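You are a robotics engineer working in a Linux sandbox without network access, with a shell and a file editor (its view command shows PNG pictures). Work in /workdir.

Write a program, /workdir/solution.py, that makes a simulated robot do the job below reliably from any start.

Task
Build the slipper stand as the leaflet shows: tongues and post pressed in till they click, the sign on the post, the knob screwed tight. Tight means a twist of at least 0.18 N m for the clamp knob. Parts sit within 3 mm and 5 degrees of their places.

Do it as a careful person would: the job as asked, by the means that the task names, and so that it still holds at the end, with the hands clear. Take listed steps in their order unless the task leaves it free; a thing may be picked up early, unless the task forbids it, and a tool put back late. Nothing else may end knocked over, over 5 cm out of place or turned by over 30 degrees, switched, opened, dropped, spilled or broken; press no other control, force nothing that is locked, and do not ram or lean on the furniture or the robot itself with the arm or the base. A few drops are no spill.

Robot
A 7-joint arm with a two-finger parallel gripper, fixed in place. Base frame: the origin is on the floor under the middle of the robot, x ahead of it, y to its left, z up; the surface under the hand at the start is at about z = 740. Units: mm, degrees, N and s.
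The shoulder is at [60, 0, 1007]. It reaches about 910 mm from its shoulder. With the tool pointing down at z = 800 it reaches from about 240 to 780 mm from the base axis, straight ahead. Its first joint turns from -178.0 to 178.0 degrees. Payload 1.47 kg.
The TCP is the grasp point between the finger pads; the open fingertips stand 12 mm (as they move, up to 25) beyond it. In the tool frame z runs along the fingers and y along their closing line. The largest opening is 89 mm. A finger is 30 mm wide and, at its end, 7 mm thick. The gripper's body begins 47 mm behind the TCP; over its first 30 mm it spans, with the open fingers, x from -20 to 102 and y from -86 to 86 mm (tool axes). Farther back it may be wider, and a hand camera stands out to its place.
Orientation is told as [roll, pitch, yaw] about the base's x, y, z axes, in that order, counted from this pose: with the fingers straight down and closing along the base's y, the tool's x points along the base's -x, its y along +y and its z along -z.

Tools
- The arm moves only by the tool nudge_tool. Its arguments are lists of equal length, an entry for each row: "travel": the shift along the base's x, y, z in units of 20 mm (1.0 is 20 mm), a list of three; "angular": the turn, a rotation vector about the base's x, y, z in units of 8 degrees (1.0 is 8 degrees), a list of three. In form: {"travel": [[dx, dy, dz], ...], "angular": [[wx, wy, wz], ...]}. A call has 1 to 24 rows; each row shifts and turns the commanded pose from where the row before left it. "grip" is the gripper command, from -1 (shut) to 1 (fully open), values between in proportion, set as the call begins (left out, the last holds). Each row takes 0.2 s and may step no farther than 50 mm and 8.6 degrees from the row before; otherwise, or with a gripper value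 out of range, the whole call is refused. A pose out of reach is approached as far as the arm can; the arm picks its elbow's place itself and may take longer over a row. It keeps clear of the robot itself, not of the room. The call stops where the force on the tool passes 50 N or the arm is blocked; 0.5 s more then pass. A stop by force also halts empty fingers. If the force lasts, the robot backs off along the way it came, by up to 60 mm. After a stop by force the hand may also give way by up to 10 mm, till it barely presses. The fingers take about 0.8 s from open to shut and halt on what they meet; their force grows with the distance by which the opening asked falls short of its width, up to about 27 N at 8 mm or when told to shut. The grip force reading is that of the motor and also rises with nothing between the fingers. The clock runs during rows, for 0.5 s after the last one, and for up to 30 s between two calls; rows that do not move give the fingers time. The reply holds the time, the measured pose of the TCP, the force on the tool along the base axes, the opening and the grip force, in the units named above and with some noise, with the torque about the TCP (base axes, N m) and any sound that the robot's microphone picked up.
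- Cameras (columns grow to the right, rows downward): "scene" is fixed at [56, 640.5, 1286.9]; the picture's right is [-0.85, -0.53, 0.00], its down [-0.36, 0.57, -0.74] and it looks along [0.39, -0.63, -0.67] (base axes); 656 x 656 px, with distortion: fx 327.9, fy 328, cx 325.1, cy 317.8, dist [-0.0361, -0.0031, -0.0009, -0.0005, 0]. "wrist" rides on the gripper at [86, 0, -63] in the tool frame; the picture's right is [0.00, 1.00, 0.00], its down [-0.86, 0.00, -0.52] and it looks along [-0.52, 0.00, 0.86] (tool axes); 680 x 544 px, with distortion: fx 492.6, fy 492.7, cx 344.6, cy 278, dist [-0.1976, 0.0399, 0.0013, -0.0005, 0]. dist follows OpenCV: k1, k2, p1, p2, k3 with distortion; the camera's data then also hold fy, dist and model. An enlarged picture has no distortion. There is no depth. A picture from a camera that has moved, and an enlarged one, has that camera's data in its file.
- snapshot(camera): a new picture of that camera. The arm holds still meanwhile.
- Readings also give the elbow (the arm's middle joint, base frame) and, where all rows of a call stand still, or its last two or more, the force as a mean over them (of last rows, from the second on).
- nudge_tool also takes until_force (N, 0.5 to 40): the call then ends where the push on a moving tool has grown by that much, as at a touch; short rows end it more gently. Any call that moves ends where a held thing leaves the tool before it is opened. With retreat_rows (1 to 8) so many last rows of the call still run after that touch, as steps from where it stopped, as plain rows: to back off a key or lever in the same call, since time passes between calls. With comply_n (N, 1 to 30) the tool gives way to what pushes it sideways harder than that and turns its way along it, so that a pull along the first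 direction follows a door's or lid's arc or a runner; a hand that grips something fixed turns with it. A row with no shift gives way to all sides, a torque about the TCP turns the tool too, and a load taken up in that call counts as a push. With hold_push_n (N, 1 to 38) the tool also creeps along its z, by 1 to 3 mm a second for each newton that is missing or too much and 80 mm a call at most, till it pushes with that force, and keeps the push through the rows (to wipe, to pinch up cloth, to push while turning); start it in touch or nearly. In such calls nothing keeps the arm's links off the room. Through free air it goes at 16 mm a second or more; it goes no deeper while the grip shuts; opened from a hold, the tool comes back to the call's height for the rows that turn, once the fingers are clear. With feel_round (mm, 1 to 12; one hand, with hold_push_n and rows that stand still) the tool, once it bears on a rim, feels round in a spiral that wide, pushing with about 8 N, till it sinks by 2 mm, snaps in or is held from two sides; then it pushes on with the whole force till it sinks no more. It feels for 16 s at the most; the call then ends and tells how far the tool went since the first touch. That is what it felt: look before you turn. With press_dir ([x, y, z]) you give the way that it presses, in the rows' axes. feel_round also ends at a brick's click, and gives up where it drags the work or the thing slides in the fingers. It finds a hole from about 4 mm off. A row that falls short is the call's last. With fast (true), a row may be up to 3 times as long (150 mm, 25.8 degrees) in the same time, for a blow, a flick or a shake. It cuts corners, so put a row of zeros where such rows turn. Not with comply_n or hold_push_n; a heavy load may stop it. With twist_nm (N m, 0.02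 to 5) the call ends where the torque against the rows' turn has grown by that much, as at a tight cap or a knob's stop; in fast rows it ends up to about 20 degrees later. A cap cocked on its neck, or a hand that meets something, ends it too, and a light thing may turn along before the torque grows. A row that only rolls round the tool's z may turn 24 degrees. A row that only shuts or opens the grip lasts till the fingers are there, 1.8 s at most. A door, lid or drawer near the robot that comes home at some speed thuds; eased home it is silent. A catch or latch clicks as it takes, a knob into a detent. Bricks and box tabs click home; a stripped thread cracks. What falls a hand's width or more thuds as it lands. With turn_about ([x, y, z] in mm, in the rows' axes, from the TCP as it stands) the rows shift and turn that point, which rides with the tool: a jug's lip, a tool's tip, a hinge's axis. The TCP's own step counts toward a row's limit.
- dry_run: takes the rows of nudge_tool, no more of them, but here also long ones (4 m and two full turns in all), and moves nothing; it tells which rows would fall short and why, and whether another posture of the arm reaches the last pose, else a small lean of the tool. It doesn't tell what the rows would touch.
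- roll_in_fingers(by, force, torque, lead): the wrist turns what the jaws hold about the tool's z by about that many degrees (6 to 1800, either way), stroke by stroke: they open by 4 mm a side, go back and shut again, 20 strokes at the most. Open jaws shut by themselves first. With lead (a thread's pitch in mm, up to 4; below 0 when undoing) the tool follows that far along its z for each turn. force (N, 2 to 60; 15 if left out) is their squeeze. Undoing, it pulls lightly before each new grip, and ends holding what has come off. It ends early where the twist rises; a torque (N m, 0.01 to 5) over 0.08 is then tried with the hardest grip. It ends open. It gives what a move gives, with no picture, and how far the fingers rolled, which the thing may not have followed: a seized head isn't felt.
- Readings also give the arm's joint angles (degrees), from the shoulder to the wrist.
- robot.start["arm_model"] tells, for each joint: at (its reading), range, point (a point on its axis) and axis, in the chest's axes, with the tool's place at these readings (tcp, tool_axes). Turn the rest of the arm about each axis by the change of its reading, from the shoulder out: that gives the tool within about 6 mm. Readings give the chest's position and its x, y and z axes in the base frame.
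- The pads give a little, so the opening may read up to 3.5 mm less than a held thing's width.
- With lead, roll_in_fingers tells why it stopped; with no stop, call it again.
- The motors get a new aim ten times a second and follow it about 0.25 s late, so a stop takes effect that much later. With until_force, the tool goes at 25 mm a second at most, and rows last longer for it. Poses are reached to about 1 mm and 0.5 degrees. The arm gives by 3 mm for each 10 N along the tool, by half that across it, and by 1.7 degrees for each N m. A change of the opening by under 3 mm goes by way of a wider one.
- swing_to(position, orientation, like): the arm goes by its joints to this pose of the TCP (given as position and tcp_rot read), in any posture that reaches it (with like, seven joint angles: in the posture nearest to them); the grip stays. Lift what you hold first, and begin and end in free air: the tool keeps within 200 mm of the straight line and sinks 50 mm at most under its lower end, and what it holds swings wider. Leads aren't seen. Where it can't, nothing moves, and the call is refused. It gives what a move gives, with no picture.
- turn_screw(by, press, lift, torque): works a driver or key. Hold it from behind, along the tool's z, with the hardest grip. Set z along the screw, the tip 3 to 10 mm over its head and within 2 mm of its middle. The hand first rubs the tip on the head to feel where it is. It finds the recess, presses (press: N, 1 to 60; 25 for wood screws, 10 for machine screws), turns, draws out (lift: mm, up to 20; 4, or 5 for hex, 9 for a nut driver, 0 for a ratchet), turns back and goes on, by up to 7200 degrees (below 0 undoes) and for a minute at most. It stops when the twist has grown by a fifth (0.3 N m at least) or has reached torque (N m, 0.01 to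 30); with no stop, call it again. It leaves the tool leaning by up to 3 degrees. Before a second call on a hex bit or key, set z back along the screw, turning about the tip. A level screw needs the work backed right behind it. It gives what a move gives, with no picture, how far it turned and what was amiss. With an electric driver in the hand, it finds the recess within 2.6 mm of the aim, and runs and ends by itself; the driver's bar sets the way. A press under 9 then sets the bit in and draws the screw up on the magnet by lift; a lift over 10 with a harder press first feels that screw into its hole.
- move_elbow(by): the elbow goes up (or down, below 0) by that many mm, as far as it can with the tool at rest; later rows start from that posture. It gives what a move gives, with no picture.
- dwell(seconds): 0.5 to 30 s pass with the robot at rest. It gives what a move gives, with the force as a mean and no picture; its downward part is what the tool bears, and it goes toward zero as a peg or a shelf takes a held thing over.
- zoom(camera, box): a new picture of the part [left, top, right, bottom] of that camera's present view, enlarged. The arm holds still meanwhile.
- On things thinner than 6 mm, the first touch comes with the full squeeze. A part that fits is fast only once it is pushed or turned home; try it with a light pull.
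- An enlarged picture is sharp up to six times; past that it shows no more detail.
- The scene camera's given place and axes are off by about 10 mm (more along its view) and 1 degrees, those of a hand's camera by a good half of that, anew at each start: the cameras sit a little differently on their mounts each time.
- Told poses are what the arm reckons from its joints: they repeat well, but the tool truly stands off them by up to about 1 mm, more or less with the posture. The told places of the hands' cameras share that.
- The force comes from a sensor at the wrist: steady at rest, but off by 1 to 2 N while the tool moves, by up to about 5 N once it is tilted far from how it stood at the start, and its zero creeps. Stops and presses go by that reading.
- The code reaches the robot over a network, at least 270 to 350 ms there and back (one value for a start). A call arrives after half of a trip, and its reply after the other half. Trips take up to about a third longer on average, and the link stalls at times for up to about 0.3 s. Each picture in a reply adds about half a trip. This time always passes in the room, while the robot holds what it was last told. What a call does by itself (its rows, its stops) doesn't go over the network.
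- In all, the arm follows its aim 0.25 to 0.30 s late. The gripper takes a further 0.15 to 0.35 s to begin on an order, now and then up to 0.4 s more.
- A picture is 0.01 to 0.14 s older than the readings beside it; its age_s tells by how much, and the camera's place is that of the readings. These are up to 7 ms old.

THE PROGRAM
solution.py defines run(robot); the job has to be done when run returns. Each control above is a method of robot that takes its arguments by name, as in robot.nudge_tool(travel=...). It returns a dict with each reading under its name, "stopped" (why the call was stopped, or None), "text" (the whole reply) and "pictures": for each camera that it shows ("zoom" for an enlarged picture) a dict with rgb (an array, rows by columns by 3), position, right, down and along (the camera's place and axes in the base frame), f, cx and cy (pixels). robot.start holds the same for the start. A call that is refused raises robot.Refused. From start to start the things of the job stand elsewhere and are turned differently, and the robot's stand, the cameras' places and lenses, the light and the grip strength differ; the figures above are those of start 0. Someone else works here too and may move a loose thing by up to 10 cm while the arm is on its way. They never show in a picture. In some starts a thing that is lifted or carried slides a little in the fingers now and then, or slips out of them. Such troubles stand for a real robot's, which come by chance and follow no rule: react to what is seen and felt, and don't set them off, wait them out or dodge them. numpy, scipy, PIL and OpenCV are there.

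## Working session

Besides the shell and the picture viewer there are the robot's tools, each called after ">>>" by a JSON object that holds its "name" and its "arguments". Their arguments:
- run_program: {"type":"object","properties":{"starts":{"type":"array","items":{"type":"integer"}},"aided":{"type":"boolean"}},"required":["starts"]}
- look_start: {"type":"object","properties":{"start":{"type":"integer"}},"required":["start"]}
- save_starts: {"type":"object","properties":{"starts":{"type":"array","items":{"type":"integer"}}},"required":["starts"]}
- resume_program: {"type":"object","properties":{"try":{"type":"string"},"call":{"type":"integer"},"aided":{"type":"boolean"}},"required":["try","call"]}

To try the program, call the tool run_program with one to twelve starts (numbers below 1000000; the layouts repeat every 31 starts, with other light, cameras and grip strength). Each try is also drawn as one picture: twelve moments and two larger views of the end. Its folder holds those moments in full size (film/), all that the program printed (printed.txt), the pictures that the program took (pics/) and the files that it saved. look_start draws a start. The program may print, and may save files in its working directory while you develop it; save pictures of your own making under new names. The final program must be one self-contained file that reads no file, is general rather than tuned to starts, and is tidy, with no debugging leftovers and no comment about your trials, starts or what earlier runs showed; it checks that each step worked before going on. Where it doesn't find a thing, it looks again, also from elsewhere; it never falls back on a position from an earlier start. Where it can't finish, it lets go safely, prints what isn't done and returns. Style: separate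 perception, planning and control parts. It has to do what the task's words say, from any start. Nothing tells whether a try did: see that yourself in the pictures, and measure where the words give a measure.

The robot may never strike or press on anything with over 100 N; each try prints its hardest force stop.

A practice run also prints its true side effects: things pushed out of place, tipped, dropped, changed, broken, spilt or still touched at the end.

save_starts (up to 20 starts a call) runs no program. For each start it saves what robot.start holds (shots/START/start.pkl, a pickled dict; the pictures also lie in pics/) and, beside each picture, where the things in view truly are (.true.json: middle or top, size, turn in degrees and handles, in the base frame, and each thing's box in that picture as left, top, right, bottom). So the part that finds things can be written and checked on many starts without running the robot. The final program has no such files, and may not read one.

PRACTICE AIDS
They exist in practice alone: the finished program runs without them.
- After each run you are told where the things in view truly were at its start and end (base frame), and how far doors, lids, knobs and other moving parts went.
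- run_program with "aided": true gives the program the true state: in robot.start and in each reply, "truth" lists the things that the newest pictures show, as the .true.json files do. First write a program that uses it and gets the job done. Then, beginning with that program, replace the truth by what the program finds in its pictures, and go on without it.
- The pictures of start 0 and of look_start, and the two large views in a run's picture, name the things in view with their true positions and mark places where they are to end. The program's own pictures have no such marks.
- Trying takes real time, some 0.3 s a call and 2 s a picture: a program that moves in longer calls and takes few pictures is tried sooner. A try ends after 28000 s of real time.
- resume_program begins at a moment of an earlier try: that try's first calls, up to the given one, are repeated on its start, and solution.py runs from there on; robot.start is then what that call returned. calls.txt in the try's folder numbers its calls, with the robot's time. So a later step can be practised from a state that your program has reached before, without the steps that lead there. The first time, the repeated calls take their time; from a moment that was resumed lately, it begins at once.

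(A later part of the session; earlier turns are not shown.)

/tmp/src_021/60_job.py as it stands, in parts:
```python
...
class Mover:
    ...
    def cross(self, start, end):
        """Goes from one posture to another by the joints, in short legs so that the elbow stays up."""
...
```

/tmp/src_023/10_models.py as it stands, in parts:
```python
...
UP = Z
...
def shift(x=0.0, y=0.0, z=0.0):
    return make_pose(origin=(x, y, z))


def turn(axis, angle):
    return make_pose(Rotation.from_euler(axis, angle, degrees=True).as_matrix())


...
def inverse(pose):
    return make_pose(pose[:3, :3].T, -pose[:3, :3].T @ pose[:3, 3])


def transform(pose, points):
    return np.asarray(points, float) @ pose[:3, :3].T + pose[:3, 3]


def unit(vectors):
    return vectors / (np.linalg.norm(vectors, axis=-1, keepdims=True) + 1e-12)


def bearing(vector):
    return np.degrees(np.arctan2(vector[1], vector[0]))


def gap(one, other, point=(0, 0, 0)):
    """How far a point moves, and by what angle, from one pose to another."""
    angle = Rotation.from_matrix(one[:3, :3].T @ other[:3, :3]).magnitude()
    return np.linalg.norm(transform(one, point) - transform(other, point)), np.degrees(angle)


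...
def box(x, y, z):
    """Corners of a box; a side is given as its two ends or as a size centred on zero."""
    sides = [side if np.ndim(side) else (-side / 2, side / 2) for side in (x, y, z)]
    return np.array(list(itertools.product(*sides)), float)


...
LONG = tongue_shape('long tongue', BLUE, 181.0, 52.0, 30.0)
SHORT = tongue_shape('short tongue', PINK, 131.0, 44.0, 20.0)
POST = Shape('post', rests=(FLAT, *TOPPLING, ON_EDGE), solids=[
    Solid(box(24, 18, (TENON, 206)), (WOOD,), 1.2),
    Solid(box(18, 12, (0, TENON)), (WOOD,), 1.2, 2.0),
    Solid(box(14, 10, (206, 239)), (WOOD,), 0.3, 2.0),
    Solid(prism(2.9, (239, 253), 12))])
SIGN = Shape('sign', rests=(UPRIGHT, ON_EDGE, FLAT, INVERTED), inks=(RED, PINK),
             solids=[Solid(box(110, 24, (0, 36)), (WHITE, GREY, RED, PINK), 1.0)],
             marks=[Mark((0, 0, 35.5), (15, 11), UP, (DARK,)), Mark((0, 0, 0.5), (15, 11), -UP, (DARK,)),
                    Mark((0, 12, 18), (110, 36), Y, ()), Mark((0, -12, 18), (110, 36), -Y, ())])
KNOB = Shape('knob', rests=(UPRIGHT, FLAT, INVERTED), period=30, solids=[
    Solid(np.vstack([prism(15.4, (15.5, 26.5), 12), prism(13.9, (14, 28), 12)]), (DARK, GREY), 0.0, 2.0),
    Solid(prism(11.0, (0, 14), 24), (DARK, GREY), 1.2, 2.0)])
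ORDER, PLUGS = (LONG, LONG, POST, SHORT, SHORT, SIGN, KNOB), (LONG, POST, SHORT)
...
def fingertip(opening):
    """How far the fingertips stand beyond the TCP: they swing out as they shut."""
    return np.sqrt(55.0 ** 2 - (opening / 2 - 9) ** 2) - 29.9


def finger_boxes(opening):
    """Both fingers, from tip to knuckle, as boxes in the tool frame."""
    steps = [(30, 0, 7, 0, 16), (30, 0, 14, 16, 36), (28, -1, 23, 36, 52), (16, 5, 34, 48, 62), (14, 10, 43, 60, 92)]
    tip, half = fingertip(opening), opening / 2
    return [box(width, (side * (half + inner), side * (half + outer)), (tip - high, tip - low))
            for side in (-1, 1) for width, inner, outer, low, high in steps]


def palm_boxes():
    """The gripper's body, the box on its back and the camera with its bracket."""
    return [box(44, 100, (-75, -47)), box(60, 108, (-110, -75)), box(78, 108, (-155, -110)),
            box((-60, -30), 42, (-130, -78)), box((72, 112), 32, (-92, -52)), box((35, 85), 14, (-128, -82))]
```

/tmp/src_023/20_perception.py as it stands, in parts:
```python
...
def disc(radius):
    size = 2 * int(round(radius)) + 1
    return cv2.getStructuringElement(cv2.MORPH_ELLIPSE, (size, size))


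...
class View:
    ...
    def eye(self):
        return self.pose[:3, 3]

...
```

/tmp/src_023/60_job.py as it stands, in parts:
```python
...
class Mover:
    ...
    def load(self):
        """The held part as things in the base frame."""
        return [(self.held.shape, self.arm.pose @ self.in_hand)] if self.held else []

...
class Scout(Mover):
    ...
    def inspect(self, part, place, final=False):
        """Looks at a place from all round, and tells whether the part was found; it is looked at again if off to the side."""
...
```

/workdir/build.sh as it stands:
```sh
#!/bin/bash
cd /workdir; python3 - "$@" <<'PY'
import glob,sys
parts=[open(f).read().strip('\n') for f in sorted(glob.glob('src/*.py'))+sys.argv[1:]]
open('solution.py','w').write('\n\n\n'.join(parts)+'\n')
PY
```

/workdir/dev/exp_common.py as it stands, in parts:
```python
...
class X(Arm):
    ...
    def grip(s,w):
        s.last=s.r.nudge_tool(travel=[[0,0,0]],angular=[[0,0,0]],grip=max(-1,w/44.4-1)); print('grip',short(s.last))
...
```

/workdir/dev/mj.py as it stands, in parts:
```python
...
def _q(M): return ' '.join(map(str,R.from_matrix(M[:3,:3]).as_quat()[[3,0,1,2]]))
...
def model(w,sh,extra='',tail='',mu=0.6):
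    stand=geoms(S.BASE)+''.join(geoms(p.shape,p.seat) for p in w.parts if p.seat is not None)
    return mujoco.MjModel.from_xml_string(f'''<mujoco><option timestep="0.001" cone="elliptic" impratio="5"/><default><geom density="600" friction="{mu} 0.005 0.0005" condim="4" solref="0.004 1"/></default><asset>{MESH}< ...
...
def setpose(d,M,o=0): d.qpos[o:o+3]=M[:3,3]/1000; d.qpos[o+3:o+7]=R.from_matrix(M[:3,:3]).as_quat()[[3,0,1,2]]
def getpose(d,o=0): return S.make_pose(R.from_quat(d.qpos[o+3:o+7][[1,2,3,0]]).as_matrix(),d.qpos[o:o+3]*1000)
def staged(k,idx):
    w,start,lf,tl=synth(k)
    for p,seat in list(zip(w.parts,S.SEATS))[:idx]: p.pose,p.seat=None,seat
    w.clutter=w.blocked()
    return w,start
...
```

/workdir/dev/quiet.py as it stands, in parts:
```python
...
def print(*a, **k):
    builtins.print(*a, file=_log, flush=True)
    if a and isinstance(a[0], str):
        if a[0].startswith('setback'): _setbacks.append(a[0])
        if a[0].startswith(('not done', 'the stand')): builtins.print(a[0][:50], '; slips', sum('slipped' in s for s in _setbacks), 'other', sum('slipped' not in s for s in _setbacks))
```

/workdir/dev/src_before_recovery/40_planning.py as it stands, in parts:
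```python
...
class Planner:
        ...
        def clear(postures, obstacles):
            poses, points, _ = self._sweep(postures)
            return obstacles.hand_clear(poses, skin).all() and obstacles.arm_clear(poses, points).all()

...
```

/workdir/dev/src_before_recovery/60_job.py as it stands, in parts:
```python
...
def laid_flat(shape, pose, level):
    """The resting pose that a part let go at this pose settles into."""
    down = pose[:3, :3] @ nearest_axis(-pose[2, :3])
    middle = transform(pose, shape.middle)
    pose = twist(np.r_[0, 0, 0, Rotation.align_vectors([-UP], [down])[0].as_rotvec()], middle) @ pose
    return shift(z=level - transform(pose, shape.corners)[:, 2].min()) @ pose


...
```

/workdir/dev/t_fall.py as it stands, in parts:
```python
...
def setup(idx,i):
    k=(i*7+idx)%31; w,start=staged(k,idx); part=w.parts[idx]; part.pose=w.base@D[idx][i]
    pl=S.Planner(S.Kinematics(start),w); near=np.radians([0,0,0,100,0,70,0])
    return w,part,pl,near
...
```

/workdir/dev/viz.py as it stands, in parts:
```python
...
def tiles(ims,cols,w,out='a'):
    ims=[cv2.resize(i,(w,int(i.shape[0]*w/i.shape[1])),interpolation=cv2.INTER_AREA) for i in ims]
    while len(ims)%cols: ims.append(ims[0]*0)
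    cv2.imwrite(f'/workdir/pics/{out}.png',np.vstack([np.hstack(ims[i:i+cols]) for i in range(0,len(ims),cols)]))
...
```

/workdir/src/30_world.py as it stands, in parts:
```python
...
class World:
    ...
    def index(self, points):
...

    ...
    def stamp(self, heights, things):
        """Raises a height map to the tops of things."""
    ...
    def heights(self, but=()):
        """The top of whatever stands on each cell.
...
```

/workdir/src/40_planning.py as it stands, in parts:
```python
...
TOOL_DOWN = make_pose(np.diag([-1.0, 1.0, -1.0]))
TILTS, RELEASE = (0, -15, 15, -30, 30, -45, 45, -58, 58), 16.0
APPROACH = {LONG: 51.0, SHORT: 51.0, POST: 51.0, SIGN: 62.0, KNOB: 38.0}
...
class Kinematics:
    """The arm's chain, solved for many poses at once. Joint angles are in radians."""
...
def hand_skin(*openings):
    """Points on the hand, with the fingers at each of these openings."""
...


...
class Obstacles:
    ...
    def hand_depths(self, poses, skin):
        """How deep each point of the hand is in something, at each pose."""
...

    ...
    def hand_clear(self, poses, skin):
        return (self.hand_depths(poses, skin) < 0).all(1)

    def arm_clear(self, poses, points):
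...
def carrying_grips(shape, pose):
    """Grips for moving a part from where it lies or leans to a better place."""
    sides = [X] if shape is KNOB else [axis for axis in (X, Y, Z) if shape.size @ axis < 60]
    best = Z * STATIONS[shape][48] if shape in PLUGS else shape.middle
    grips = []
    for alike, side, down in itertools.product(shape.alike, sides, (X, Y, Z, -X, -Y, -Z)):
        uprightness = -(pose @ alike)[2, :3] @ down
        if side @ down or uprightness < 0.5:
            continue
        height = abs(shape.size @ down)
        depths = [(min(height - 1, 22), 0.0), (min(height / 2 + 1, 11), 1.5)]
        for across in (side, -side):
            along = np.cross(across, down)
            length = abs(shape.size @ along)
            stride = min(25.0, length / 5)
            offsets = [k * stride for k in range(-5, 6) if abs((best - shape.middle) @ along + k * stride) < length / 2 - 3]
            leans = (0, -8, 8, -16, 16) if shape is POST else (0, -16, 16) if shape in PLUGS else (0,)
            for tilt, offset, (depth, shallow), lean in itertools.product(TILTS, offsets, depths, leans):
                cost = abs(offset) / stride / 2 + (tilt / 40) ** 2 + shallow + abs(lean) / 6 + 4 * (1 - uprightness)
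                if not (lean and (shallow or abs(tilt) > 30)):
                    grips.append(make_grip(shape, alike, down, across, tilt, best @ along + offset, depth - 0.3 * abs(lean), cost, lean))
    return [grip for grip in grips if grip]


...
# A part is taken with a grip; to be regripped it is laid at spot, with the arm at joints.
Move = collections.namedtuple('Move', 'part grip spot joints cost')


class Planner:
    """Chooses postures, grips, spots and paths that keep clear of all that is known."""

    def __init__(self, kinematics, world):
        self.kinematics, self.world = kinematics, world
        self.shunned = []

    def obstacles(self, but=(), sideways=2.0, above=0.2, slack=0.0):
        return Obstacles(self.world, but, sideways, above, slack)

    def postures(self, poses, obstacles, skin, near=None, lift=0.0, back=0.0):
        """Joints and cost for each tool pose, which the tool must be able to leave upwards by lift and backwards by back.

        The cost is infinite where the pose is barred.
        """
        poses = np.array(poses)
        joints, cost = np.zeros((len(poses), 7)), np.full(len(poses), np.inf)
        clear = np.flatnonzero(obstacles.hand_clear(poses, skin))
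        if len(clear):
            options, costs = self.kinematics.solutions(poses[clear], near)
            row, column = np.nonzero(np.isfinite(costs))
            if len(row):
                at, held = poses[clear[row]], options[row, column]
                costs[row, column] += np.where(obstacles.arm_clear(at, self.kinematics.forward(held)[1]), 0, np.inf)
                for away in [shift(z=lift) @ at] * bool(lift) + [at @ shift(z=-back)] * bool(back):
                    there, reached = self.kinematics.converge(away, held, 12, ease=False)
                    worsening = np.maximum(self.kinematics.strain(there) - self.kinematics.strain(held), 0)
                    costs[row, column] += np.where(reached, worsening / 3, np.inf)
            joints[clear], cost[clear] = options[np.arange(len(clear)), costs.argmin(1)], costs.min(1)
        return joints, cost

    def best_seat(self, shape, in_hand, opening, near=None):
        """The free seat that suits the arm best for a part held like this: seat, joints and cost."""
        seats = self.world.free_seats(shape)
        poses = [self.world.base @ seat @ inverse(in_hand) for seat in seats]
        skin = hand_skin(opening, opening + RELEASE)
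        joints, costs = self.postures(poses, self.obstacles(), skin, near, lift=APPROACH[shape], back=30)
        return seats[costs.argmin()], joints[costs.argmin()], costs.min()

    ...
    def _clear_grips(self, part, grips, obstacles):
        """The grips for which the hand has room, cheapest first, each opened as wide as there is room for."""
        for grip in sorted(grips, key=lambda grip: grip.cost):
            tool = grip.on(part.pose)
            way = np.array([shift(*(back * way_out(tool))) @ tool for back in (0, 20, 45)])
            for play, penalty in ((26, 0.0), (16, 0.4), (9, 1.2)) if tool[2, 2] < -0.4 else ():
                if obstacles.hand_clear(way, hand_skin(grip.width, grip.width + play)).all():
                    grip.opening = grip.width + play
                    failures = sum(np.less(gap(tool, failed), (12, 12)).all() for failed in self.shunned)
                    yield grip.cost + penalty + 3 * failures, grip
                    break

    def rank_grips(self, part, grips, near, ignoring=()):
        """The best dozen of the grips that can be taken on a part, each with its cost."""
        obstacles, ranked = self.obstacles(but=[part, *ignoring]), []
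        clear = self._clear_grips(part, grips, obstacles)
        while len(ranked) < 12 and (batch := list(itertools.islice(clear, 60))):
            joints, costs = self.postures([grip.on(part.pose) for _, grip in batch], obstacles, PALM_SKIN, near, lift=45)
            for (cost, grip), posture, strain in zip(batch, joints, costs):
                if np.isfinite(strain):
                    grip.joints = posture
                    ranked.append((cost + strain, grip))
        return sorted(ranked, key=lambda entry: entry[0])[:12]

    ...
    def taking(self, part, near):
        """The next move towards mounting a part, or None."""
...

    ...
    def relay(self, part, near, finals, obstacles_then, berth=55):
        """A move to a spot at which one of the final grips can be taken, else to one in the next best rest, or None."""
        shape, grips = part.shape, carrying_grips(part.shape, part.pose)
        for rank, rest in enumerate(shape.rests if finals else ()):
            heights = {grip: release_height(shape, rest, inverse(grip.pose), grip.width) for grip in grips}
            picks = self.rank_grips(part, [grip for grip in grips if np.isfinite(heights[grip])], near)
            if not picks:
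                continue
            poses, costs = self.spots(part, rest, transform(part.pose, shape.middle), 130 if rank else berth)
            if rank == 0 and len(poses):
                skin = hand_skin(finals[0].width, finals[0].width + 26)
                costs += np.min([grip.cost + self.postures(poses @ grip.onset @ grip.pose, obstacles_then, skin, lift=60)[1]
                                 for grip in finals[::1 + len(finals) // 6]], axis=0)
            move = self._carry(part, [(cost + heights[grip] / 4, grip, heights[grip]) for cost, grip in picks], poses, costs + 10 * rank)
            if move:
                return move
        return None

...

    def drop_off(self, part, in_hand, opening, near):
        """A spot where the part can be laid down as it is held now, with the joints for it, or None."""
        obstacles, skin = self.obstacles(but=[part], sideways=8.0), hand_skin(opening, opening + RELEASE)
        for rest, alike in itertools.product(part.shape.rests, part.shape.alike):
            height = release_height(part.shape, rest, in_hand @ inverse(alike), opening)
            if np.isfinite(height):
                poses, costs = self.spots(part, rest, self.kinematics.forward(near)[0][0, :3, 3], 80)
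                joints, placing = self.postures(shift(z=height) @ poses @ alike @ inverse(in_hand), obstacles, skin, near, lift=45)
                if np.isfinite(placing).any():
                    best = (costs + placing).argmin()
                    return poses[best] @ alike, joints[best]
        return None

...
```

```bash
cd /workdir && python3 - <<'E'
def sub(f,a,b,n=1):
    s=open(f).read(); assert s.count(a)>=1,(f,a); assert n!=1 or s.count(a)==1,(f,a,s.count(a)); open(f,'w').write(s.replace(a,b))
P='src/40_planning.py'
sub(P,'''Move = collections.namedtuple('Move', 'part grip spot joints cost')
''','''Move = collections.namedtuple('Move', 'part grip spot joints cost')
# The shut hand goes from start along way, pressing on a part's top to drag it or else pushing it from behind.
Stroke = collections.namedtuple('Stroke', 'part start way pressing joints cost')


@functools.cache
def shut_hands():
    """Tool poses at all slants, the steepest first, with the lowest bit of the shut fingertips at the origin."""
    slants = [np.eye(4)] + [turn('z', azimuth) @ turn('y', slant) for slant in (18, 34, 48, 60, 70) for azimuth in range(0, 360, 20)]
    poses = np.array([slant @ turn('z', spin) @ TOOL_DOWN for slant in slants for spin in range(0, 360, 45)])
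    for pose in poses:
        tips = transform(pose, box(30, 14, (fingertip(0), fingertip(0))))
        pose[:3, 3] = -tips[tips[:, 2] < tips[:, 2].min() + 1].mean(0)
    return poses
''')
sub(P,'''    def drop_off(self,''','''    def _escapes(self, part):
        """Level shifts that take a part towards open table without running into anything, each with the room it gains."""
        shape, world = part.shape, self.world
        obstacles, room = self.obstacles([part], 0.0, 0.0), np.minimum(world.room([part]), 50)
        core = shape.middle + (shape.skin - shape.middle) * (1 - 7 / shape.size)
        length = bearing(part.pose[:3, shape.size.argmax()])
        for heading in np.arange(length, length + 360, 20):
            ways = np.outer(np.arange(0, 65, 5), turn('z', heading)[:3, 0])
            points = transform(part.pose, core) + ways[:, None]
            hits = (obstacles.hand_depths(np.array([shift(*way) @ part.pose for way in ways]), core) > 0).sum(1)
            gains = np.where(np.maximum.accumulate(hits) > hits[0], -np.inf, room[world.index(points)].mean(1))
            for step in {gains.argmax(), gains[:7].argmax()}:
                if gains[step] > gains[0] + 3:
                    yield ways[step], gains[step] - gains[0]

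    def _touches(self, part):
        """Ways to move a part out with a fingertip: its first place, its way, whether it presses, and the cost."""
        world, middle = self.world, transform(part.pose, part.shape.middle)
        tops = world.stamp(np.zeros(world.CELLS, np.float32), [(part.shape, part.pose)])
        flat = np.nonzero((tops > 0) & (cv2.morphologyEx(tops, cv2.MORPH_GRADIENT, disc(2)) < 6))
        flat = np.column_stack([np.transpose(flat) * world.CELL + world.CORNER, tops[flat]])
        for way, gain in self._escapes(part):
            ahead = unit(way)
            costs = np.abs((flat - middle) @ np.cross(ahead, UP)) / 6 + np.maximum((middle - flat) @ ahead, 0) / 25
            while costs.min(initial=np.inf) < 4:
                point = flat[costs.argmin()]
                yield point, way, True, costs.min() + 2 * (part.shape is KNOB) - gain / 8
                costs[np.linalg.norm(flat - point, axis=1) < 16] = np.inf
            line = middle - np.outer(np.arange(0, 140, 2), ahead)
            behind = line[(tops[world.index(line)] > 0).argmin()]
            for lead, rise in itertools.product((6, 14, 24), (-3, part.shape.size.min() / 5)):
                yield behind - lead * ahead + rise * UP, way + lead * ahead, False, (lead + rise) / 20 - gain / 8

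    def stroke(self, part, near):
        """A stroke of the shut fingertips that takes a part out of a place too tight for a grip, or None."""
        everything, others, skin, strokes = self.obstacles(), self.obstacles([part], 3.0, 1.5), hand_skin(0)
        for point, way, pressing, cost in sorted(self._touches(part), key=lambda touch: touch[-1]):
            starts = shift(*point) @ shut_hands()
            for share in np.linspace(0, 1, 6):
                starts = starts[others.hand_clear(shift(*share * way) @ starts, skin)]
            starts = starts[everything.hand_clear(shift(z=4 * pressing) @ starts, skin)]
            starts = starts[::1 + len(starts) // 40]
            joints, costs = self.postures(starts, others, skin, near, leaving=[35 * UP, way])
            costs += cost + 2 * (1 + starts[:, 2, 2]) + [3 * self.failures(start) for start in starts]
            if np.isfinite(costs).any():
                strokes.append(Stroke(part, starts[costs.argmin()], way, pressing, joints[costs.argmin()], costs.min()))
            if len(strokes) >= 10:
                break
        return min(strokes, key=lambda stroke: stroke.cost, default=None)

    def drop_off(self,''')
sub(P,'''    def postures(self, poses, obstacles, skin, near=None, lift=0.0, back=0.0):
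        """Joints and cost for each tool pose, which the tool must be able to leave upwards by lift and backwards by back.

        The cost is infinite where the pose is barred.
        """''','''    def failures(self, tool):
        """How often a pose of the tool like this one has come to nothing."""
        return sum(np.less(gap(tool, failed), (12, 12)).all() for failed in self.shunned)

    def postures(self, poses, obstacles, skin, near=None, leaving=(), back=0.0):
        """Joints and cost for each tool pose; the cost is infinite where the pose is barred.

        The tool must be able to leave it by each of the shifts in leaving, and backwards by back.
        """''')
sub(P,"for away in [shift(z=lift) @ at] * bool(lift) + [at @ shift(z=-back)] * bool(back):","for away in [shift(*way) @ at for way in leaving] + [at @ shift(z=-back)] * bool(back):")
sub(P,"lift=APPROACH[shape], back=30","leaving=[APPROACH[shape] * UP], back=30")
sub(P,"lift=45)","leaving=[45 * UP])",3); sub(P,"lift=60)","leaving=[60 * UP])")
sub('src/60_job.py',"lift=45)","leaving=[45 * UP])")
sub(P,'''                    failures = sum(np.less(gap(tool, failed), (12, 12)).all() for failed in self.shunned)
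                    yield grip.cost + penalty + 3 * failures, grip''','''                    yield grip.cost + penalty + 3 * self.failures(tool), grip''')
E
./build.sh; cd dev; cat > t_stroke.py <<'E'
from t_fall import *
def run_stroke(w,part,st,r):
    sh=part.shape; skin=S.finger_boxes(0.0)+S.palm_boxes(); start=S.shift(*r.normal(0,.7,2),0)@st.start; top=S.shift(z=35)@start
    g=''.join(f'<geom type="box" priority="1" friction="0.65 0.005 0.0005" density="10" size="{" ".join(map(str,np.maximum(np.ptp(c,axis=0),1)/2000))}" pos="{" ".join(map(str,c.mean(0)/1000))}"/>' for c in skin)
    hand=f'<body pos="{" ".join(map(str,top[:3,3]/1000))}" gravcomp="1">'+''.join(f'<joint name="j{i}" type="slide" axis="{a}" damping="120" armature="1"/>' for i,a in enumerate(('1 0 0','0 1 0','0 0 1')))+f'<inertial pos="0 0 0" mass="0.1" diaginertia="1e-3 1e-3 1e-3"/><body gravcomp="1" quat="{_q(top)}">{g}</body></body>'
    m=model(w,sh,hand,'<actuator>'+''.join(f'<position joint="j{i}" kp="{k}"/>' for i,k in enumerate((5500,5500,3800)))+'</actuator>',mu=0.47); d=mujoco.MjData(m)
    setpose(d,part.pose); mujoco.mj_step(m,d,300); note=''
    def go(way,force,speed=25.):
        n=int(np.linalg.norm(way)/speed*100)+1; c0=d.ctrl.copy(); f0=d.actuator_force-120*d.qvel[-3:]
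        for i in range(n):
            d.ctrl[:]=c0+np.array(way)/1000*(i+1)/n; mujoco.mj_step(m,d,10)
            f=d.actuator_force-120*d.qvel[-3:]-f0
            if i>8 and f@S.unit(np.array(way))>force: d.ctrl[:]=d.qpos[-3:]; mujoco.mj_step(m,d,200); return False
        mujoco.mj_step(m,d,150); return True
    if not go([0,0,-35-6*st.pressing],2.5): note+='t%.0f'%(d.qpos[-1]*1000+35); go([0,0,-1.6],99)
    if not go(st.way,8): note+='!'
    go([0,0,35],99,60); mujoco.mj_step(m,d,1000)
    base=getpose(d,7); note+=' B%.0f'%S.gap(base,w.base)[0] if S.gap(base,w.base)[0]>2 else ''
    moved=S.gap(getpose(d),part.pose,sh.middle)[0]; part.pose=getpose(d); w.base=S.laid_flat(S.BASE,base,740.)
    return f"{'D' if st.pressing else 'P'}{np.linalg.norm(st.way):.0f}/{np.degrees(np.arccos(-st.start[2,2])):.0f}deg>{moved:.0f}{note}"
from mj import _q
def trial(a):
    w,part,pl,near=setup(*a); r=np.random.default_rng(0); log=[]; ts=[]; track=[]
    if a[0]==3: w.parts[4].pose=None
    for n in range(6):
        track.append(S.inverse(w.base)@part.pose)
        if pl.taking(part,near): return True,log,ts,track
        t=time.time(); st=pl.stroke(part,near); ts.append(time.time()-t)
        if st is None: return False,log+['none'],ts,track
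        pl.shunned.append(st.start); log.append(run_stroke(w,part,st,r))
    return False,log,ts,track
if __name__=='__main__':
    from multiprocessing import Pool
    A=pickle.load(open('/tmp/bad.pkl','rb')) if len(sys.argv)<2 else eval(sys.argv[1])
    with Pool(2) as P: Rr=P.map(trial,A,1)
    for a,r in zip(A,Rr):
        if r[1]: print(a,'ok ' if r[0] else 'BAD',' | '.join(r[1]))
    print(sum(r[0] for r in Rr),len(A),'t',np.mean(sum([r[2] for r in Rr],[])),np.max(sum([r[2] for r in Rr],[])))
    pickle.dump(dict(zip(A,Rr)),open('/tmp/strokes.pkl','wb'))
E
time OMP_NUM_THREADS=1 python3 t_stroke.py
```

```text
multiprocessing.pool.RemoteTraceback: 
"""
Traceback (most recent call last):
  File "/workdir/dev/t_stroke.py", line 28, in trial
    t=time.time(); st=pl.stroke(part,near); ts.append(time.time()-t)
                      ~~~~~~~~~^^^^^^^^^^^
  File "/workdir/solution.py", line 1438, in stroke
    everything, others, skin, strokes = self.obstacles(), self.obstacles([part], 3.0, 1.5), hand_skin(0)
    ^^^^^^^^^^^^^^^^^^^^^^^^^^^^^^^^^
ValueError: not enough values to unpack (expected 4, got 3)
"""

The above exception was the direct cause of the following exception:

Traceback (most recent call last):
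  File "/workdir/dev/t_stroke.py", line 35, in <module>
    with Pool(2) as P: Rr=P.map(trial,A,1)
                          ~~~~~^^^^^^^^^^^
ValueError: not enough values to unpack (expected 4, got 3)

real	0m45.512s
user	1m25.242s
sys	0m1.626s
```

```bash
cd /workdir && python3 - <<'E'
def sub(f,a,b,n=1):
    s=open(f).read(); assert s.count(a)>=1,(f,a); assert n!=1 or s.count(a)==1,(f,a,s.count(a)); open(f,'w').write(s.replace(a,b))
P='src/40_planning.py'
sub(P,"everything, others, skin, strokes = self.obstacles(), self.obstacles([part], 3.0, 1.5), hand_skin(0)","everything, others, skin, strokes = self.obstacles(), self.obstacles([part], 3.0, 1.5), hand_skin(0), []")
sub(P,'''            starts = starts[::1 + len(starts) // 40]
''','''            if not len(starts):
                continue
            starts = starts[::1 + len(starts) // 40]
''')
E
./build.sh; cd dev; time OMP_NUM_THREADS=1 python3 t_stroke.py 2>&1 | tail -60
```

```text
Still running in the background as job /tmp/bash_jobs.1000/e27ada90a5c4 (pid 8507).
```

```bash
cat /tmp/bash_jobs.1000/e27ada90a5c4/stdout /tmp/bash_jobs.1000/e27ada90a5c4/stderr
```

```text
(3, 1) ok  P84/48deg>93
(3, 9) ok  D45/18deg>38t-0
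(3, 13) BAD none
(3, 15) ok  D50/18deg>46t-0
(3, 26) ok  P84/34deg>70
(3, 31) BAD D60/60deg>0t-0 | D60/60deg>1t-0 | D60/70deg>1t-0 | D60/60deg>1t-0 | D60/70deg>0t-0 | D60/60deg>1t1
(4, 0) BAD D60/70deg>3t-0 | none
(4, 6) ok  D60/70deg>91t-2
(4, 7) ok  D60/18deg>116t-1
(4, 22) BAD D60/48deg>13 | D60/34deg>55t-0 | D30/18deg>27t-0 | D30/18deg>28t0 | P74/18deg>65 | D40/34deg>38t-0
(4, 31) BAD none
(4, 36) ok  D60/18deg>104t-3
(4, 37) BAD none
(5, 0) ok  D40/48deg>37t-0 | D60/34deg>51t0
(5, 4) BAD D60/48deg>1t-1 | D60/60deg>1t-0 | D60/60deg>2t0 | D60/70deg>4t-0 | D30/18deg>0 | D60/60deg>4t0
(5, 5) ok  D60/48deg>54t0 | D60/48deg>45t-0
(5, 6) ok  D60/70deg>47t-0
(5, 13) BAD D10/70deg>9t3 | D30/70deg>28t0 | D10/70deg>9t-0 | none
(5, 16) ok  D60/70deg>56t1 | D60/34deg>44t-0
(5, 17) ok  D60/48deg>4t-0 | D60/48deg>3t-0 | D60/48deg>1t0 | D60/48deg>56t-0
(5, 21) ok  D60/34deg>33t-0
(5, 27) ok  D60/60deg>42 | D60/18deg>45t-0
(5, 28) ok  D25/34deg>22t-0 | D60/18deg>23t-0
(5, 32) ok  D60/60deg>53t-0 | D60/18deg>79t-0
(5, 34) ok  D60/34deg>1t-0 | D60/34deg>2t-0 | D60/34deg>57t-0 | D60/18deg>56t-0 | D55/18deg>53t-0
(5, 37) ok  D60/34deg>41t0
(6, 0) ok  D60/70deg>1t-0 | D60/48deg>5t-0 | D30/60deg>10t-0 B2 | D60/34deg>6t-0 | D60/60deg>46t-0
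(6, 1) BAD none
(6, 3) BAD none
(6, 8) BAD none
(6, 9) BAD D60/48deg>1t-0 | D60/48deg>1t-0 | D60/34deg>1t1 | D60/60deg>1t-0 | D60/60deg>2t-1 | D60/60deg>1t-0
(6, 13) ok  D60/48deg>7t2 | D60/34deg>6t2 | D60/48deg>2t2 | D60/48deg>7t2 | D60/48deg>8t-0
(6, 16) ok  D50/0deg>38t-0
(6, 17) BAD D60/70deg>6t-0 | D60/60deg>4t-0 | D60/70deg>2t-0 | D60/60deg>1t-0 | D60/70deg>4t-0 | D60/70deg>1t-0
(6, 19) ok  D55/18deg>10t-0 | D50/18deg>0t0 | D50/18deg>10t-0 | D50/18deg>30t-0
(6, 22) BAD D60/60deg>5t0 | D60/60deg>7t-0 | D60/48deg>0t0 | D60/60deg>0t-1 | D60/48deg>1t0 | D60/70deg>1t-0
(6, 23) BAD none
(6, 27) BAD D60/60deg>1t-1 | none
(6, 30) BAD D60/48deg>1t-0 | D60/60deg>1t-0 | D60/70deg>1t-0 | D60/70deg>1t-0 | D60/70deg>1t-0 | D60/48deg>1t-0
(6, 31) BAD none
(6, 34) ok  D60/48deg>0t2 | D60/34deg>7t1
(6, 35) BAD D30/48deg>7t1 | D30/48deg>1t1 | D30/48deg>2t0 | D30/48deg>2t-0 | D30/48deg>1t1 | D30/48deg>2t0
(6, 36) ok  D60/34deg>75t-0
(6, 37) BAD D30/70deg>19t-0 | D60/70deg>1t1 | none
(6, 38) BAD D60/70deg>3t-0 | D60/34deg>5t-0 | D60/70deg>1t-0 | D60/60deg>4t-0 | D30/60deg>7t-0 | none
(6, 39) BAD D60/34deg>6t-0 | D60/48deg>4t-0 | D60/60deg>5t-0 | D60/60deg>9t-0 | D60/70deg>6t-0 | D60/70deg>3t-0
31 53 t 8.503560535609722 60.374592781066895

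real	11m25.666s
user	19m47.092s
sys	1m40.692s
```

```bash
cd /workdir/dev && cat > t_kmap.py <<'E'
from t_fall import *
w,start=staged(8,6); w.parts[6].pose=None; w.base=S.shift(550,0,766); w.cells[:]=w.FREE; w.clutter[:]=False; pl=S.Planner(S.Kinematics(start),w); ob=pl.obstacles(sideways=2.0)
slants=[(0,0)]+[(a,s) for s in (12,24,36,48,60,70,78) for a in range(0,360,15)]
Rs=np.array([S.turn('z',a)@S.turn('y',s)@S.turn('z',sp)@S.TOOL_DOWN for a,s in slants for sp in range(0,360,15)])
def row(a):
    y,op,maxlean=a
    skin=S.hand_skin(op); R0=Rs[np.abs(Rs[:,2,1])<np.sin(np.radians(maxlean))]; out=''
    for x in range(0,165,6):
        z=14 if x<120 and abs(y)<75 else -12
        n=0
        for dx in (0,-11,11):
            P=S.shift(550+x,y,766+z)@R0@S.shift(dx,0,-(S.fingertip(31)-3))
            P=P[ob.hand_clear(P,skin[::9])]; n+=ob.hand_clear(P,skin).sum()
        out+='#' if w.heights()[w.index(np.array([550.+x,y]))]>800 and abs(y)>12 else ' ' if n==0 else '.' if n<10 else 'o' if n<100 else 'O'
    return out
if __name__=='__main__':
    from multiprocessing import Pool
    ys=range(102,-103,-6)
    with Pool(2) as P: C=[P.map(row,[(y,op,ml) for y in ys]) for op,ml in ((40,5),(40,33),(37,50))]
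    for y,*r in zip(ys,*C): print(f'{y:4d}','|'.join(r))
E
time OMP_NUM_THREADS=1 python3 t_kmap.py
```

```text
 102 oooooooooooooooooooOOOOOOOOO|OOOOOOOOOOOOOOOOOOOOOOOOOOOO|OOOOOOOOOOOOOOOOOOOOOOOOOOOO
  96 oooooooooooooooooooooOOOOOOO|ooooooooooooooOOOOOOOOOOOOOO|OOOOOOOOOOooOOOOOOOOOOOOOOOO
  90 .................oooooOOOOOO|oooooooooooooooooooOOOOOOOOO|oooooooooooooooooooOOOOOOOOO
  84 ..................ooooOOOOOO|oooooo........oooooOOOOOOOOO|o.oooo........ooooooOOOOOOOO
  78                   .oooooOOOO|                  oooOOOOOOO|                   ooOOOOOOO
  72 ooooooooooooooooooOOooooOOOO|OOOOOOOOOOOOOOOOOOOOooOOOOOO|OOOOOOOOOOOOOOOOOOOOooOOOOOO
  66 oooooooooooooooooooO.ooooOOO|OOOOOOOOoooooooOOOOO.ooOOOOO|OOOOOOOOoooooooOOOOO.ooOOOOO
  60 ooooooooo.....oooooo  oooOOO|OOoooooooo...oooOOOO  oOOOOO|OOOoooooo.....oooOOO  oOOOOO
  54 oo........   ..ooooo  .ooOOO|oooooooo..   .oooOOO  ooOOOO|oooooooo.     .ooOOO  ooOOOO
  48 o. ....#########oooo  .ooOOO|oo.....#########oOOO  ooOOOO|ooo....#########oOOO  ooOOOO
  42 o.     #########oooo  .ooOOO|o.     #########oOOO  ooOOOO|o.     #########oOOO  ooOOOO
  36 ..     #########oooo  .ooOOO|..     #########oOOO  ooOOOO|..     #########oOOO  ooOOOO
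  30 .              .oooo  .ooOOO|.              oooOO  ooOOOO|.              .ooOO  ooOOOO
  24 .               .ooo  .ooOOO|.              .ooOO  ooOOOO|.              .ooOO  ooOOOO
  18                 .ooo  .ooOOO|               .ooOO  ooOOOO|               .ooOO  ooOOOO
  12                ..ooo  oooOOO|             ..ooOOO  ooOOOO|             ..ooOOO  ooOOOO
   6                ..ooo  oooOOO|             ..ooOOO  ooOOOO|             ..ooOOO  ooOOOO
   0                .oooO  oooOOO|           ...oooOOO  ooOOOO|           ..ooooOOO  ooOOOO
  -6               ..oooO  oooOOO|            ..oooOOO  ooOOOO|            ..oooOOO  ooOOOO
 -12                 .ooO  oooOOO|            ..oooOOO  ooOOOO|            ..oooOOO  ooOOOO
 -18                 oooO  .ooOOO|           ....ooOOO  ooOOOO|           ....ooOOO  ooOOOO
 -24 ..    .        .oooO  .ooOOO|..    .        ooOOO  ooOOOO|..             ooOOO  ooOOOO
 -30 ..    ...      ooooO  .ooOOO|..    ...     .oOOOO  ooOOOO|...   .       .oOOOO  ooOOOO
 -36 ...   ..#######oooOO  .ooOOO|oo.   ..#######OOOOO  ooOOOO|oo.   ..#######oOOOO  ooOOOO
 -42 oo.   ..#######ooOOO  .ooOOO|oo......#######OOOOO  ooOOOO|ooo.....#######OOOOO  ooOOOO
 -48 oo....oo#######ooOOO  .ooOOO|oooooooo#######OOOOO  ooOOOO|oooooooo#######OOOOO  ooOOOO
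 -54 oooooooooo   ooooOOO  .ooOOO|OOOooOoooo   oOOOOOO  oOOOOO|OOOooOoooo   ooOOOOO  oOOOOO
 -60 ooooooooooooooooOOOO .oooOOO|OOOOOOOOOoooooOOOOOO ooOOOOO|OOOOOOOOOoooooOOOOOO  oOOOOO
 -66 ooooooOooooooooOOOOO.ooooOOO|OOOOOOOOOOOOOOOOOOOOooOOOOOO|OOOOOOOOOOOOOOOOOOOOoooOOOOO
 -72 OOOOOOOOOoooooOOOOOOooooOOOO|OOOOOOOOOOOOOOOOOOOOoOOOOOOO|OOOOOOOOOOOOOOOOOOOOooOOOOOO
 -78                   .ooooOOOOO|                  ooOOOOOOOO|                  ooOOOOOOOO
 -84 ..................ooooOOOOOO|ooooooo...o.oooooooOOOOOOOOO|ooooooo...o.oooooooOOOOOOOOO
 -90 oooooooooooooooooooooOOOOOOO|ooooooooooooooooooOOOOOOOOOO|ooooooooooooooooooOOOOOOOOOO
 -96 ooooooooooooooooooooOOOOOOOO|OOOOOOOOOOOOOOOOOOOOOOOOOOOO|OOOOOOOOOOOOOOOOOOOOOOOOOOOO
-102 OOOOoooooooooooooOOOOOOOOOOO|OOOOOOOOOOOOOOOOOOOOOOOOOOOO|OOOOOOOOOOOOOOOOOOOOOOOOOOOO
real	2m57.197s
user	5m8.427s
sys	0m11.736s
```

```bash
cd /workdir/dev && cat > t_sd.py <<'E'
import t_stroke, inspect
from t_stroke import *
src=inspect.getsource(run_stroke).replace("            f=d.actuator_force-120*d.qvel[-3:]-f0\n","""            f=d.actuator_force-120*d.qvel[-3:]-f0
            if i%25==5 and abs(way[2])<1: print(i,(f+f0).round(1),(d.qpos[:3]*1000).round(1),sorted({(int(m.geom_bodyid[c.geom1]),int(m.geom_bodyid[c.geom2])) for c in d.contact}))
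""")
exec(src,t_stroke.__dict__)
for a in eval(sys.argv[1]):
    w,part,pl,near=setup(*a); st=pl.stroke(part,near); print(a,'way',st.way,'tip in part',S.transform(S.inverse(part.pose)@st.start,(0,0,S.fingertip(0))).round(1),'way in part',st.way@part.pose[:3,:3])
    print(t_stroke.run_stroke(w,part,st,np.random.default_rng(0)))
E
OMP_NUM_THREADS=1 python3 t_sd.py "[(5,34),(5,17)]"
```

```text
(5, 34) way [  2.72 -59.94  -0.  ] tip in part [ 43.2 -20.7  30.2] way in part [60. -0. -0.]
5 [ 0.1 -2.1 -6.2] [723.3 -38.2 753.1] [(0, 1), (0, 2), (4, 1)]
30 [ 0.   0.1 -5.4] [723.5 -43.2 766.3] [(0, 1), (0, 2), (4, 1)]
55 [-0.   0.5  0.2] [723.3 -40.9 758.3] [(0, 1), (0, 2)]
80 [-0.   0.5  0. ] [723.5 -38.9 752. ] [(0, 1), (0, 2)]
105 [-0.   0.5  0. ] [723.5 -38.9 752. ] [(0, 1), (0, 2)]
130 [-0.   0.5  0. ] [723.5 -38.9 752. ] [(0, 1), (0, 2)]
155 [-0.   0.5  0. ] [723.5 -38.9 752. ] [(0, 1), (0, 2)]
180 [-0.   0.5  0. ] [723.5 -38.9 752. ] [(0, 1), (0, 2)]
205 [-0.   0.5  0. ] [723.5 -38.9 752. ] [(0, 1), (0, 2)]
230 [-0.   0.5  0. ] [723.5 -38.9 752. ] [(0, 1), (0, 2)]
D60/34deg>1t-0
(5, 17) way [-32.74 -50.28   0.  ] tip in part [-33.3  -1.7  47.6] way in part [-60.    -0.    -0.06]
5 [-1.3 -2.  -6.2] [666.7 133.5 766.6] [(0, 2), (1, 2), (4, 1)]
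30 [-0.6 -0.9 -9. ] [666.2 132.7 775.1] [(0, 2), (1, 2), (4, 1)]
55 [ 0.3  0.4 -8.2] [665.  130.8 783.7] [(0, 2), (1, 2), (4, 1)]
80 [ 0.4  0.8 -3.8] [663.  127.8 792. ] [(0, 2), (1, 2), (4, 1)]
105 [ 0.3  0.4 -0. ] [665.3 130.4 766.1] [(0, 2), (1, 2)]
130 [0.3 0.4 0. ] [665.3 130.4 766. ] [(0, 2), (1, 2)]
155 [0.3 0.4 0. ] [665.4 130.4 766. ] [(0, 2), (1, 2)]
180 [0.3 0.4 0. ] [665.4 130.3 766. ] [(0, 2), (1, 2)]
205 [0.3 0.4 0. ] [665.4 130.3 766. ] [(0, 2), (1, 2)]
230 [0.3 0.4 0. ] [665.4 130.3 766. ] [(0, 2), (1, 2)]
D60/48deg>4t-0
```

```bash
cd /workdir && python3 - <<'E'
def sub(f,a,b,n=1):
    s=open(f).read(); assert s.count(a)>=1,(f,a); assert n!=1 or s.count(a)==1,(f,a,s.count(a)); open(f,'w').write(s.replace(a,b))
P='src/40_planning.py'
sub(P,"TILTS, RELEASE = (0, -15, 15, -30, 30, -45, 45, -58, 58), 16.0","TILTS, RELEASE = (0, -15, 15, -30, 30, -45, 45, -58, 58, -70, 70), 16.0\nLEANS = {LONG: (16,), SHORT: (16,), POST: (8, 16), SIGN: (16,), KNOB: (16, 30)}")
sub(P,"    sides = [X] if shape is KNOB else [axis for axis in (X, Y, Z) if shape.size @ axis < 60]\n","    sides = [X, Z] if shape is KNOB else [axis for axis in (X, Y, Z) if shape.size @ axis < 60]\n    leans = [0, *LEANS[shape], *np.negative(LEANS[shape])]\n")
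sub(P,"            leans = (0, -8, 8, -16, 16) if shape is POST else (0, -16, 16) if shape in PLUGS else (0,)\n","")
sub(P,"if tool[2, 2] < -0.4 else ()","if tool[2, 2] < -0.3 else ()")
sub(P,'''        return (self.hand_depths(poses, skin) < 0).all(1)
''','''        clear = (self.hand_depths(poses, skin[::8]) < 0).all(1)
        clear[clear] = (self.hand_depths(poses[clear], skin) < 0).all(1)
        return clear
''')
sub(P,'''            costs = np.abs((flat - middle) @ np.cross(ahead, UP)) / 6 + np.maximum((middle - flat) @ ahead, 0) / 25
            while costs.min(initial=np.inf) < 4:
                point = flat[costs.argmin()]
                yield point, way, True, costs.min() + 2 * (part.shape is KNOB) - gain / 8
''','''            tipping = tops[world.index(flat + np.outer(0.65 * (flat[:, 2] - bottom), ahead))] == 0
            costs = np.abs((flat - middle) @ np.cross(ahead, UP)) / 6 + np.abs((flat - middle) @ ahead - 10) / 30 + 5 * tipping
            while costs.min(initial=np.inf) < 7:
                point = flat[costs.argmin()]
                yield point, way, True, costs.min() + 4 * (part.shape is KNOB) - gain / 8
''')
sub(P,'''        world, middle = self.world, transform(part.pose, part.shape.middle)
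''','''        world, middle = self.world, transform(part.pose, part.shape.middle)
        bottom = transform(part.pose, part.shape.corners)[:, 2].min()
''')
E
./build.sh; cd dev; python3 -c "
import pickle
A=pickle.load(open('/tmp/bad.pkl','rb')); print([a for a in A if a[0] in (3,4,5) or a in [(6,8),(6,16),(6,19),(6,36),(6,1),(6,22),(6,34),(6,38)]])" > /tmp/A.txt; time OMP_NUM_THREADS=1 timeout 570 python3 t_stroke.py "$(cat /tmp/A.txt)" 2>&1 | tail -60
```

```text
(3, 1) ok  P84/48deg>93
(3, 9) ok  D40/18deg>32t-0
(3, 13) BAD none
(3, 15) ok  D50/18deg>46t-0
(3, 26) ok  P84/34deg>70
(3, 31) ok  D60/48deg>1t-0 | D60/70deg>1t-0 | D60/70deg>1t-0 | P36/60deg>30 | D60/60deg>43t2
(4, 0) BAD none
(4, 6) ok  D60/70deg>91t-2
(4, 22) BAD D60/60deg>13 | D30/18deg>28t-0 | D30/18deg>28t0 | D30/18deg>28t-0 | none
(4, 31) BAD none
(4, 36) ok  D60/18deg>104t-3
(4, 37) BAD none
(5, 0) ok  D40/34deg>37t-0 | D60/34deg>49t0
(5, 4) ok  D60/70deg>31t1
(5, 5) ok  D60/60deg>54t0 | D60/48deg>13t-0
(5, 6) ok  D60/70deg>47t-0
(5, 13) BAD D30/60deg>28t-0 | none
(5, 16) BAD D20/48deg>18t0 | none
(5, 17) ok  D60/48deg>57t-0
(5, 21) ok  D60/34deg>48t0
(5, 28) ok  D25/34deg>22t-0 | D60/34deg>37t-0
(5, 32) ok  D60/70deg>54t3 | D60/34deg>75t-0
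(5, 34) ok  D30/18deg>29t-0 | D60/18deg>56t-0
(6, 1) BAD none
(6, 8) BAD none
(6, 19) ok  D50/18deg>35t0
(6, 22) BAD D60/60deg>2t0 | D60/60deg>4t1 | D60/70deg>2t-0 | D60/70deg>3t-1 | D60/70deg>9t-0 | D60/60deg>7t1
(6, 34) ok  D60/60deg>7t1
(6, 38) ok  D60/70deg>41t-0
26 36 t 4.265922468535754 35.32442259788513
real	3m14.617s
user	6m5.375s
sys	0m0.939s
```

```bash
cd /workdir/dev && cat > t_sv.py <<'E'
from t_stroke import *
Rr=pickle.load(open('/tmp/strokes.pkl','rb')); ims=[]
for a in eval(sys.argv[1]):
    w,part,pl,near=setup(*a); part.pose=None
    h=w.heights(); im=np.dstack([np.clip((h-740)*2+40,0,255).astype(np.uint8)]*3); im=cv2.resize(im,None,fx=3,fy=3,interpolation=cv2.INTER_NEAREST)
    for n,L in enumerate(Rr[a][3]):
        for so in part.shape.solids:
            p=(S.transform(w.base@L,so.corners)[:,1::-1]-w.CORNER[::-1])*1.5; cv2.polylines(im,[cv2.convexHull(p.astype(np.int32))],True,(0,0,255) if n==0 else (0,255,0),1)
    c=((w.base[:2,3]-w.CORNER)*1.5).astype(int); im=im[c[0]-300:c[0]+420,c[1]-360:c[1]+360][::-1,::-1].copy()
    cv2.putText(im,f'{a} base {w.base[:2,3].round()} z{S.transform(Rr[a][3][-1],part.shape.middle)[2]:.0f}',(5,30),0,1,(0,255,255),2); ims.append(im)
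tiles(ims,4,360)
E
python3 t_sv.py "[(3,13),(4,0),(4,22),(4,31),(4,37),(5,13),(5,16),(6,8)]"
```

```text
(no output)
```

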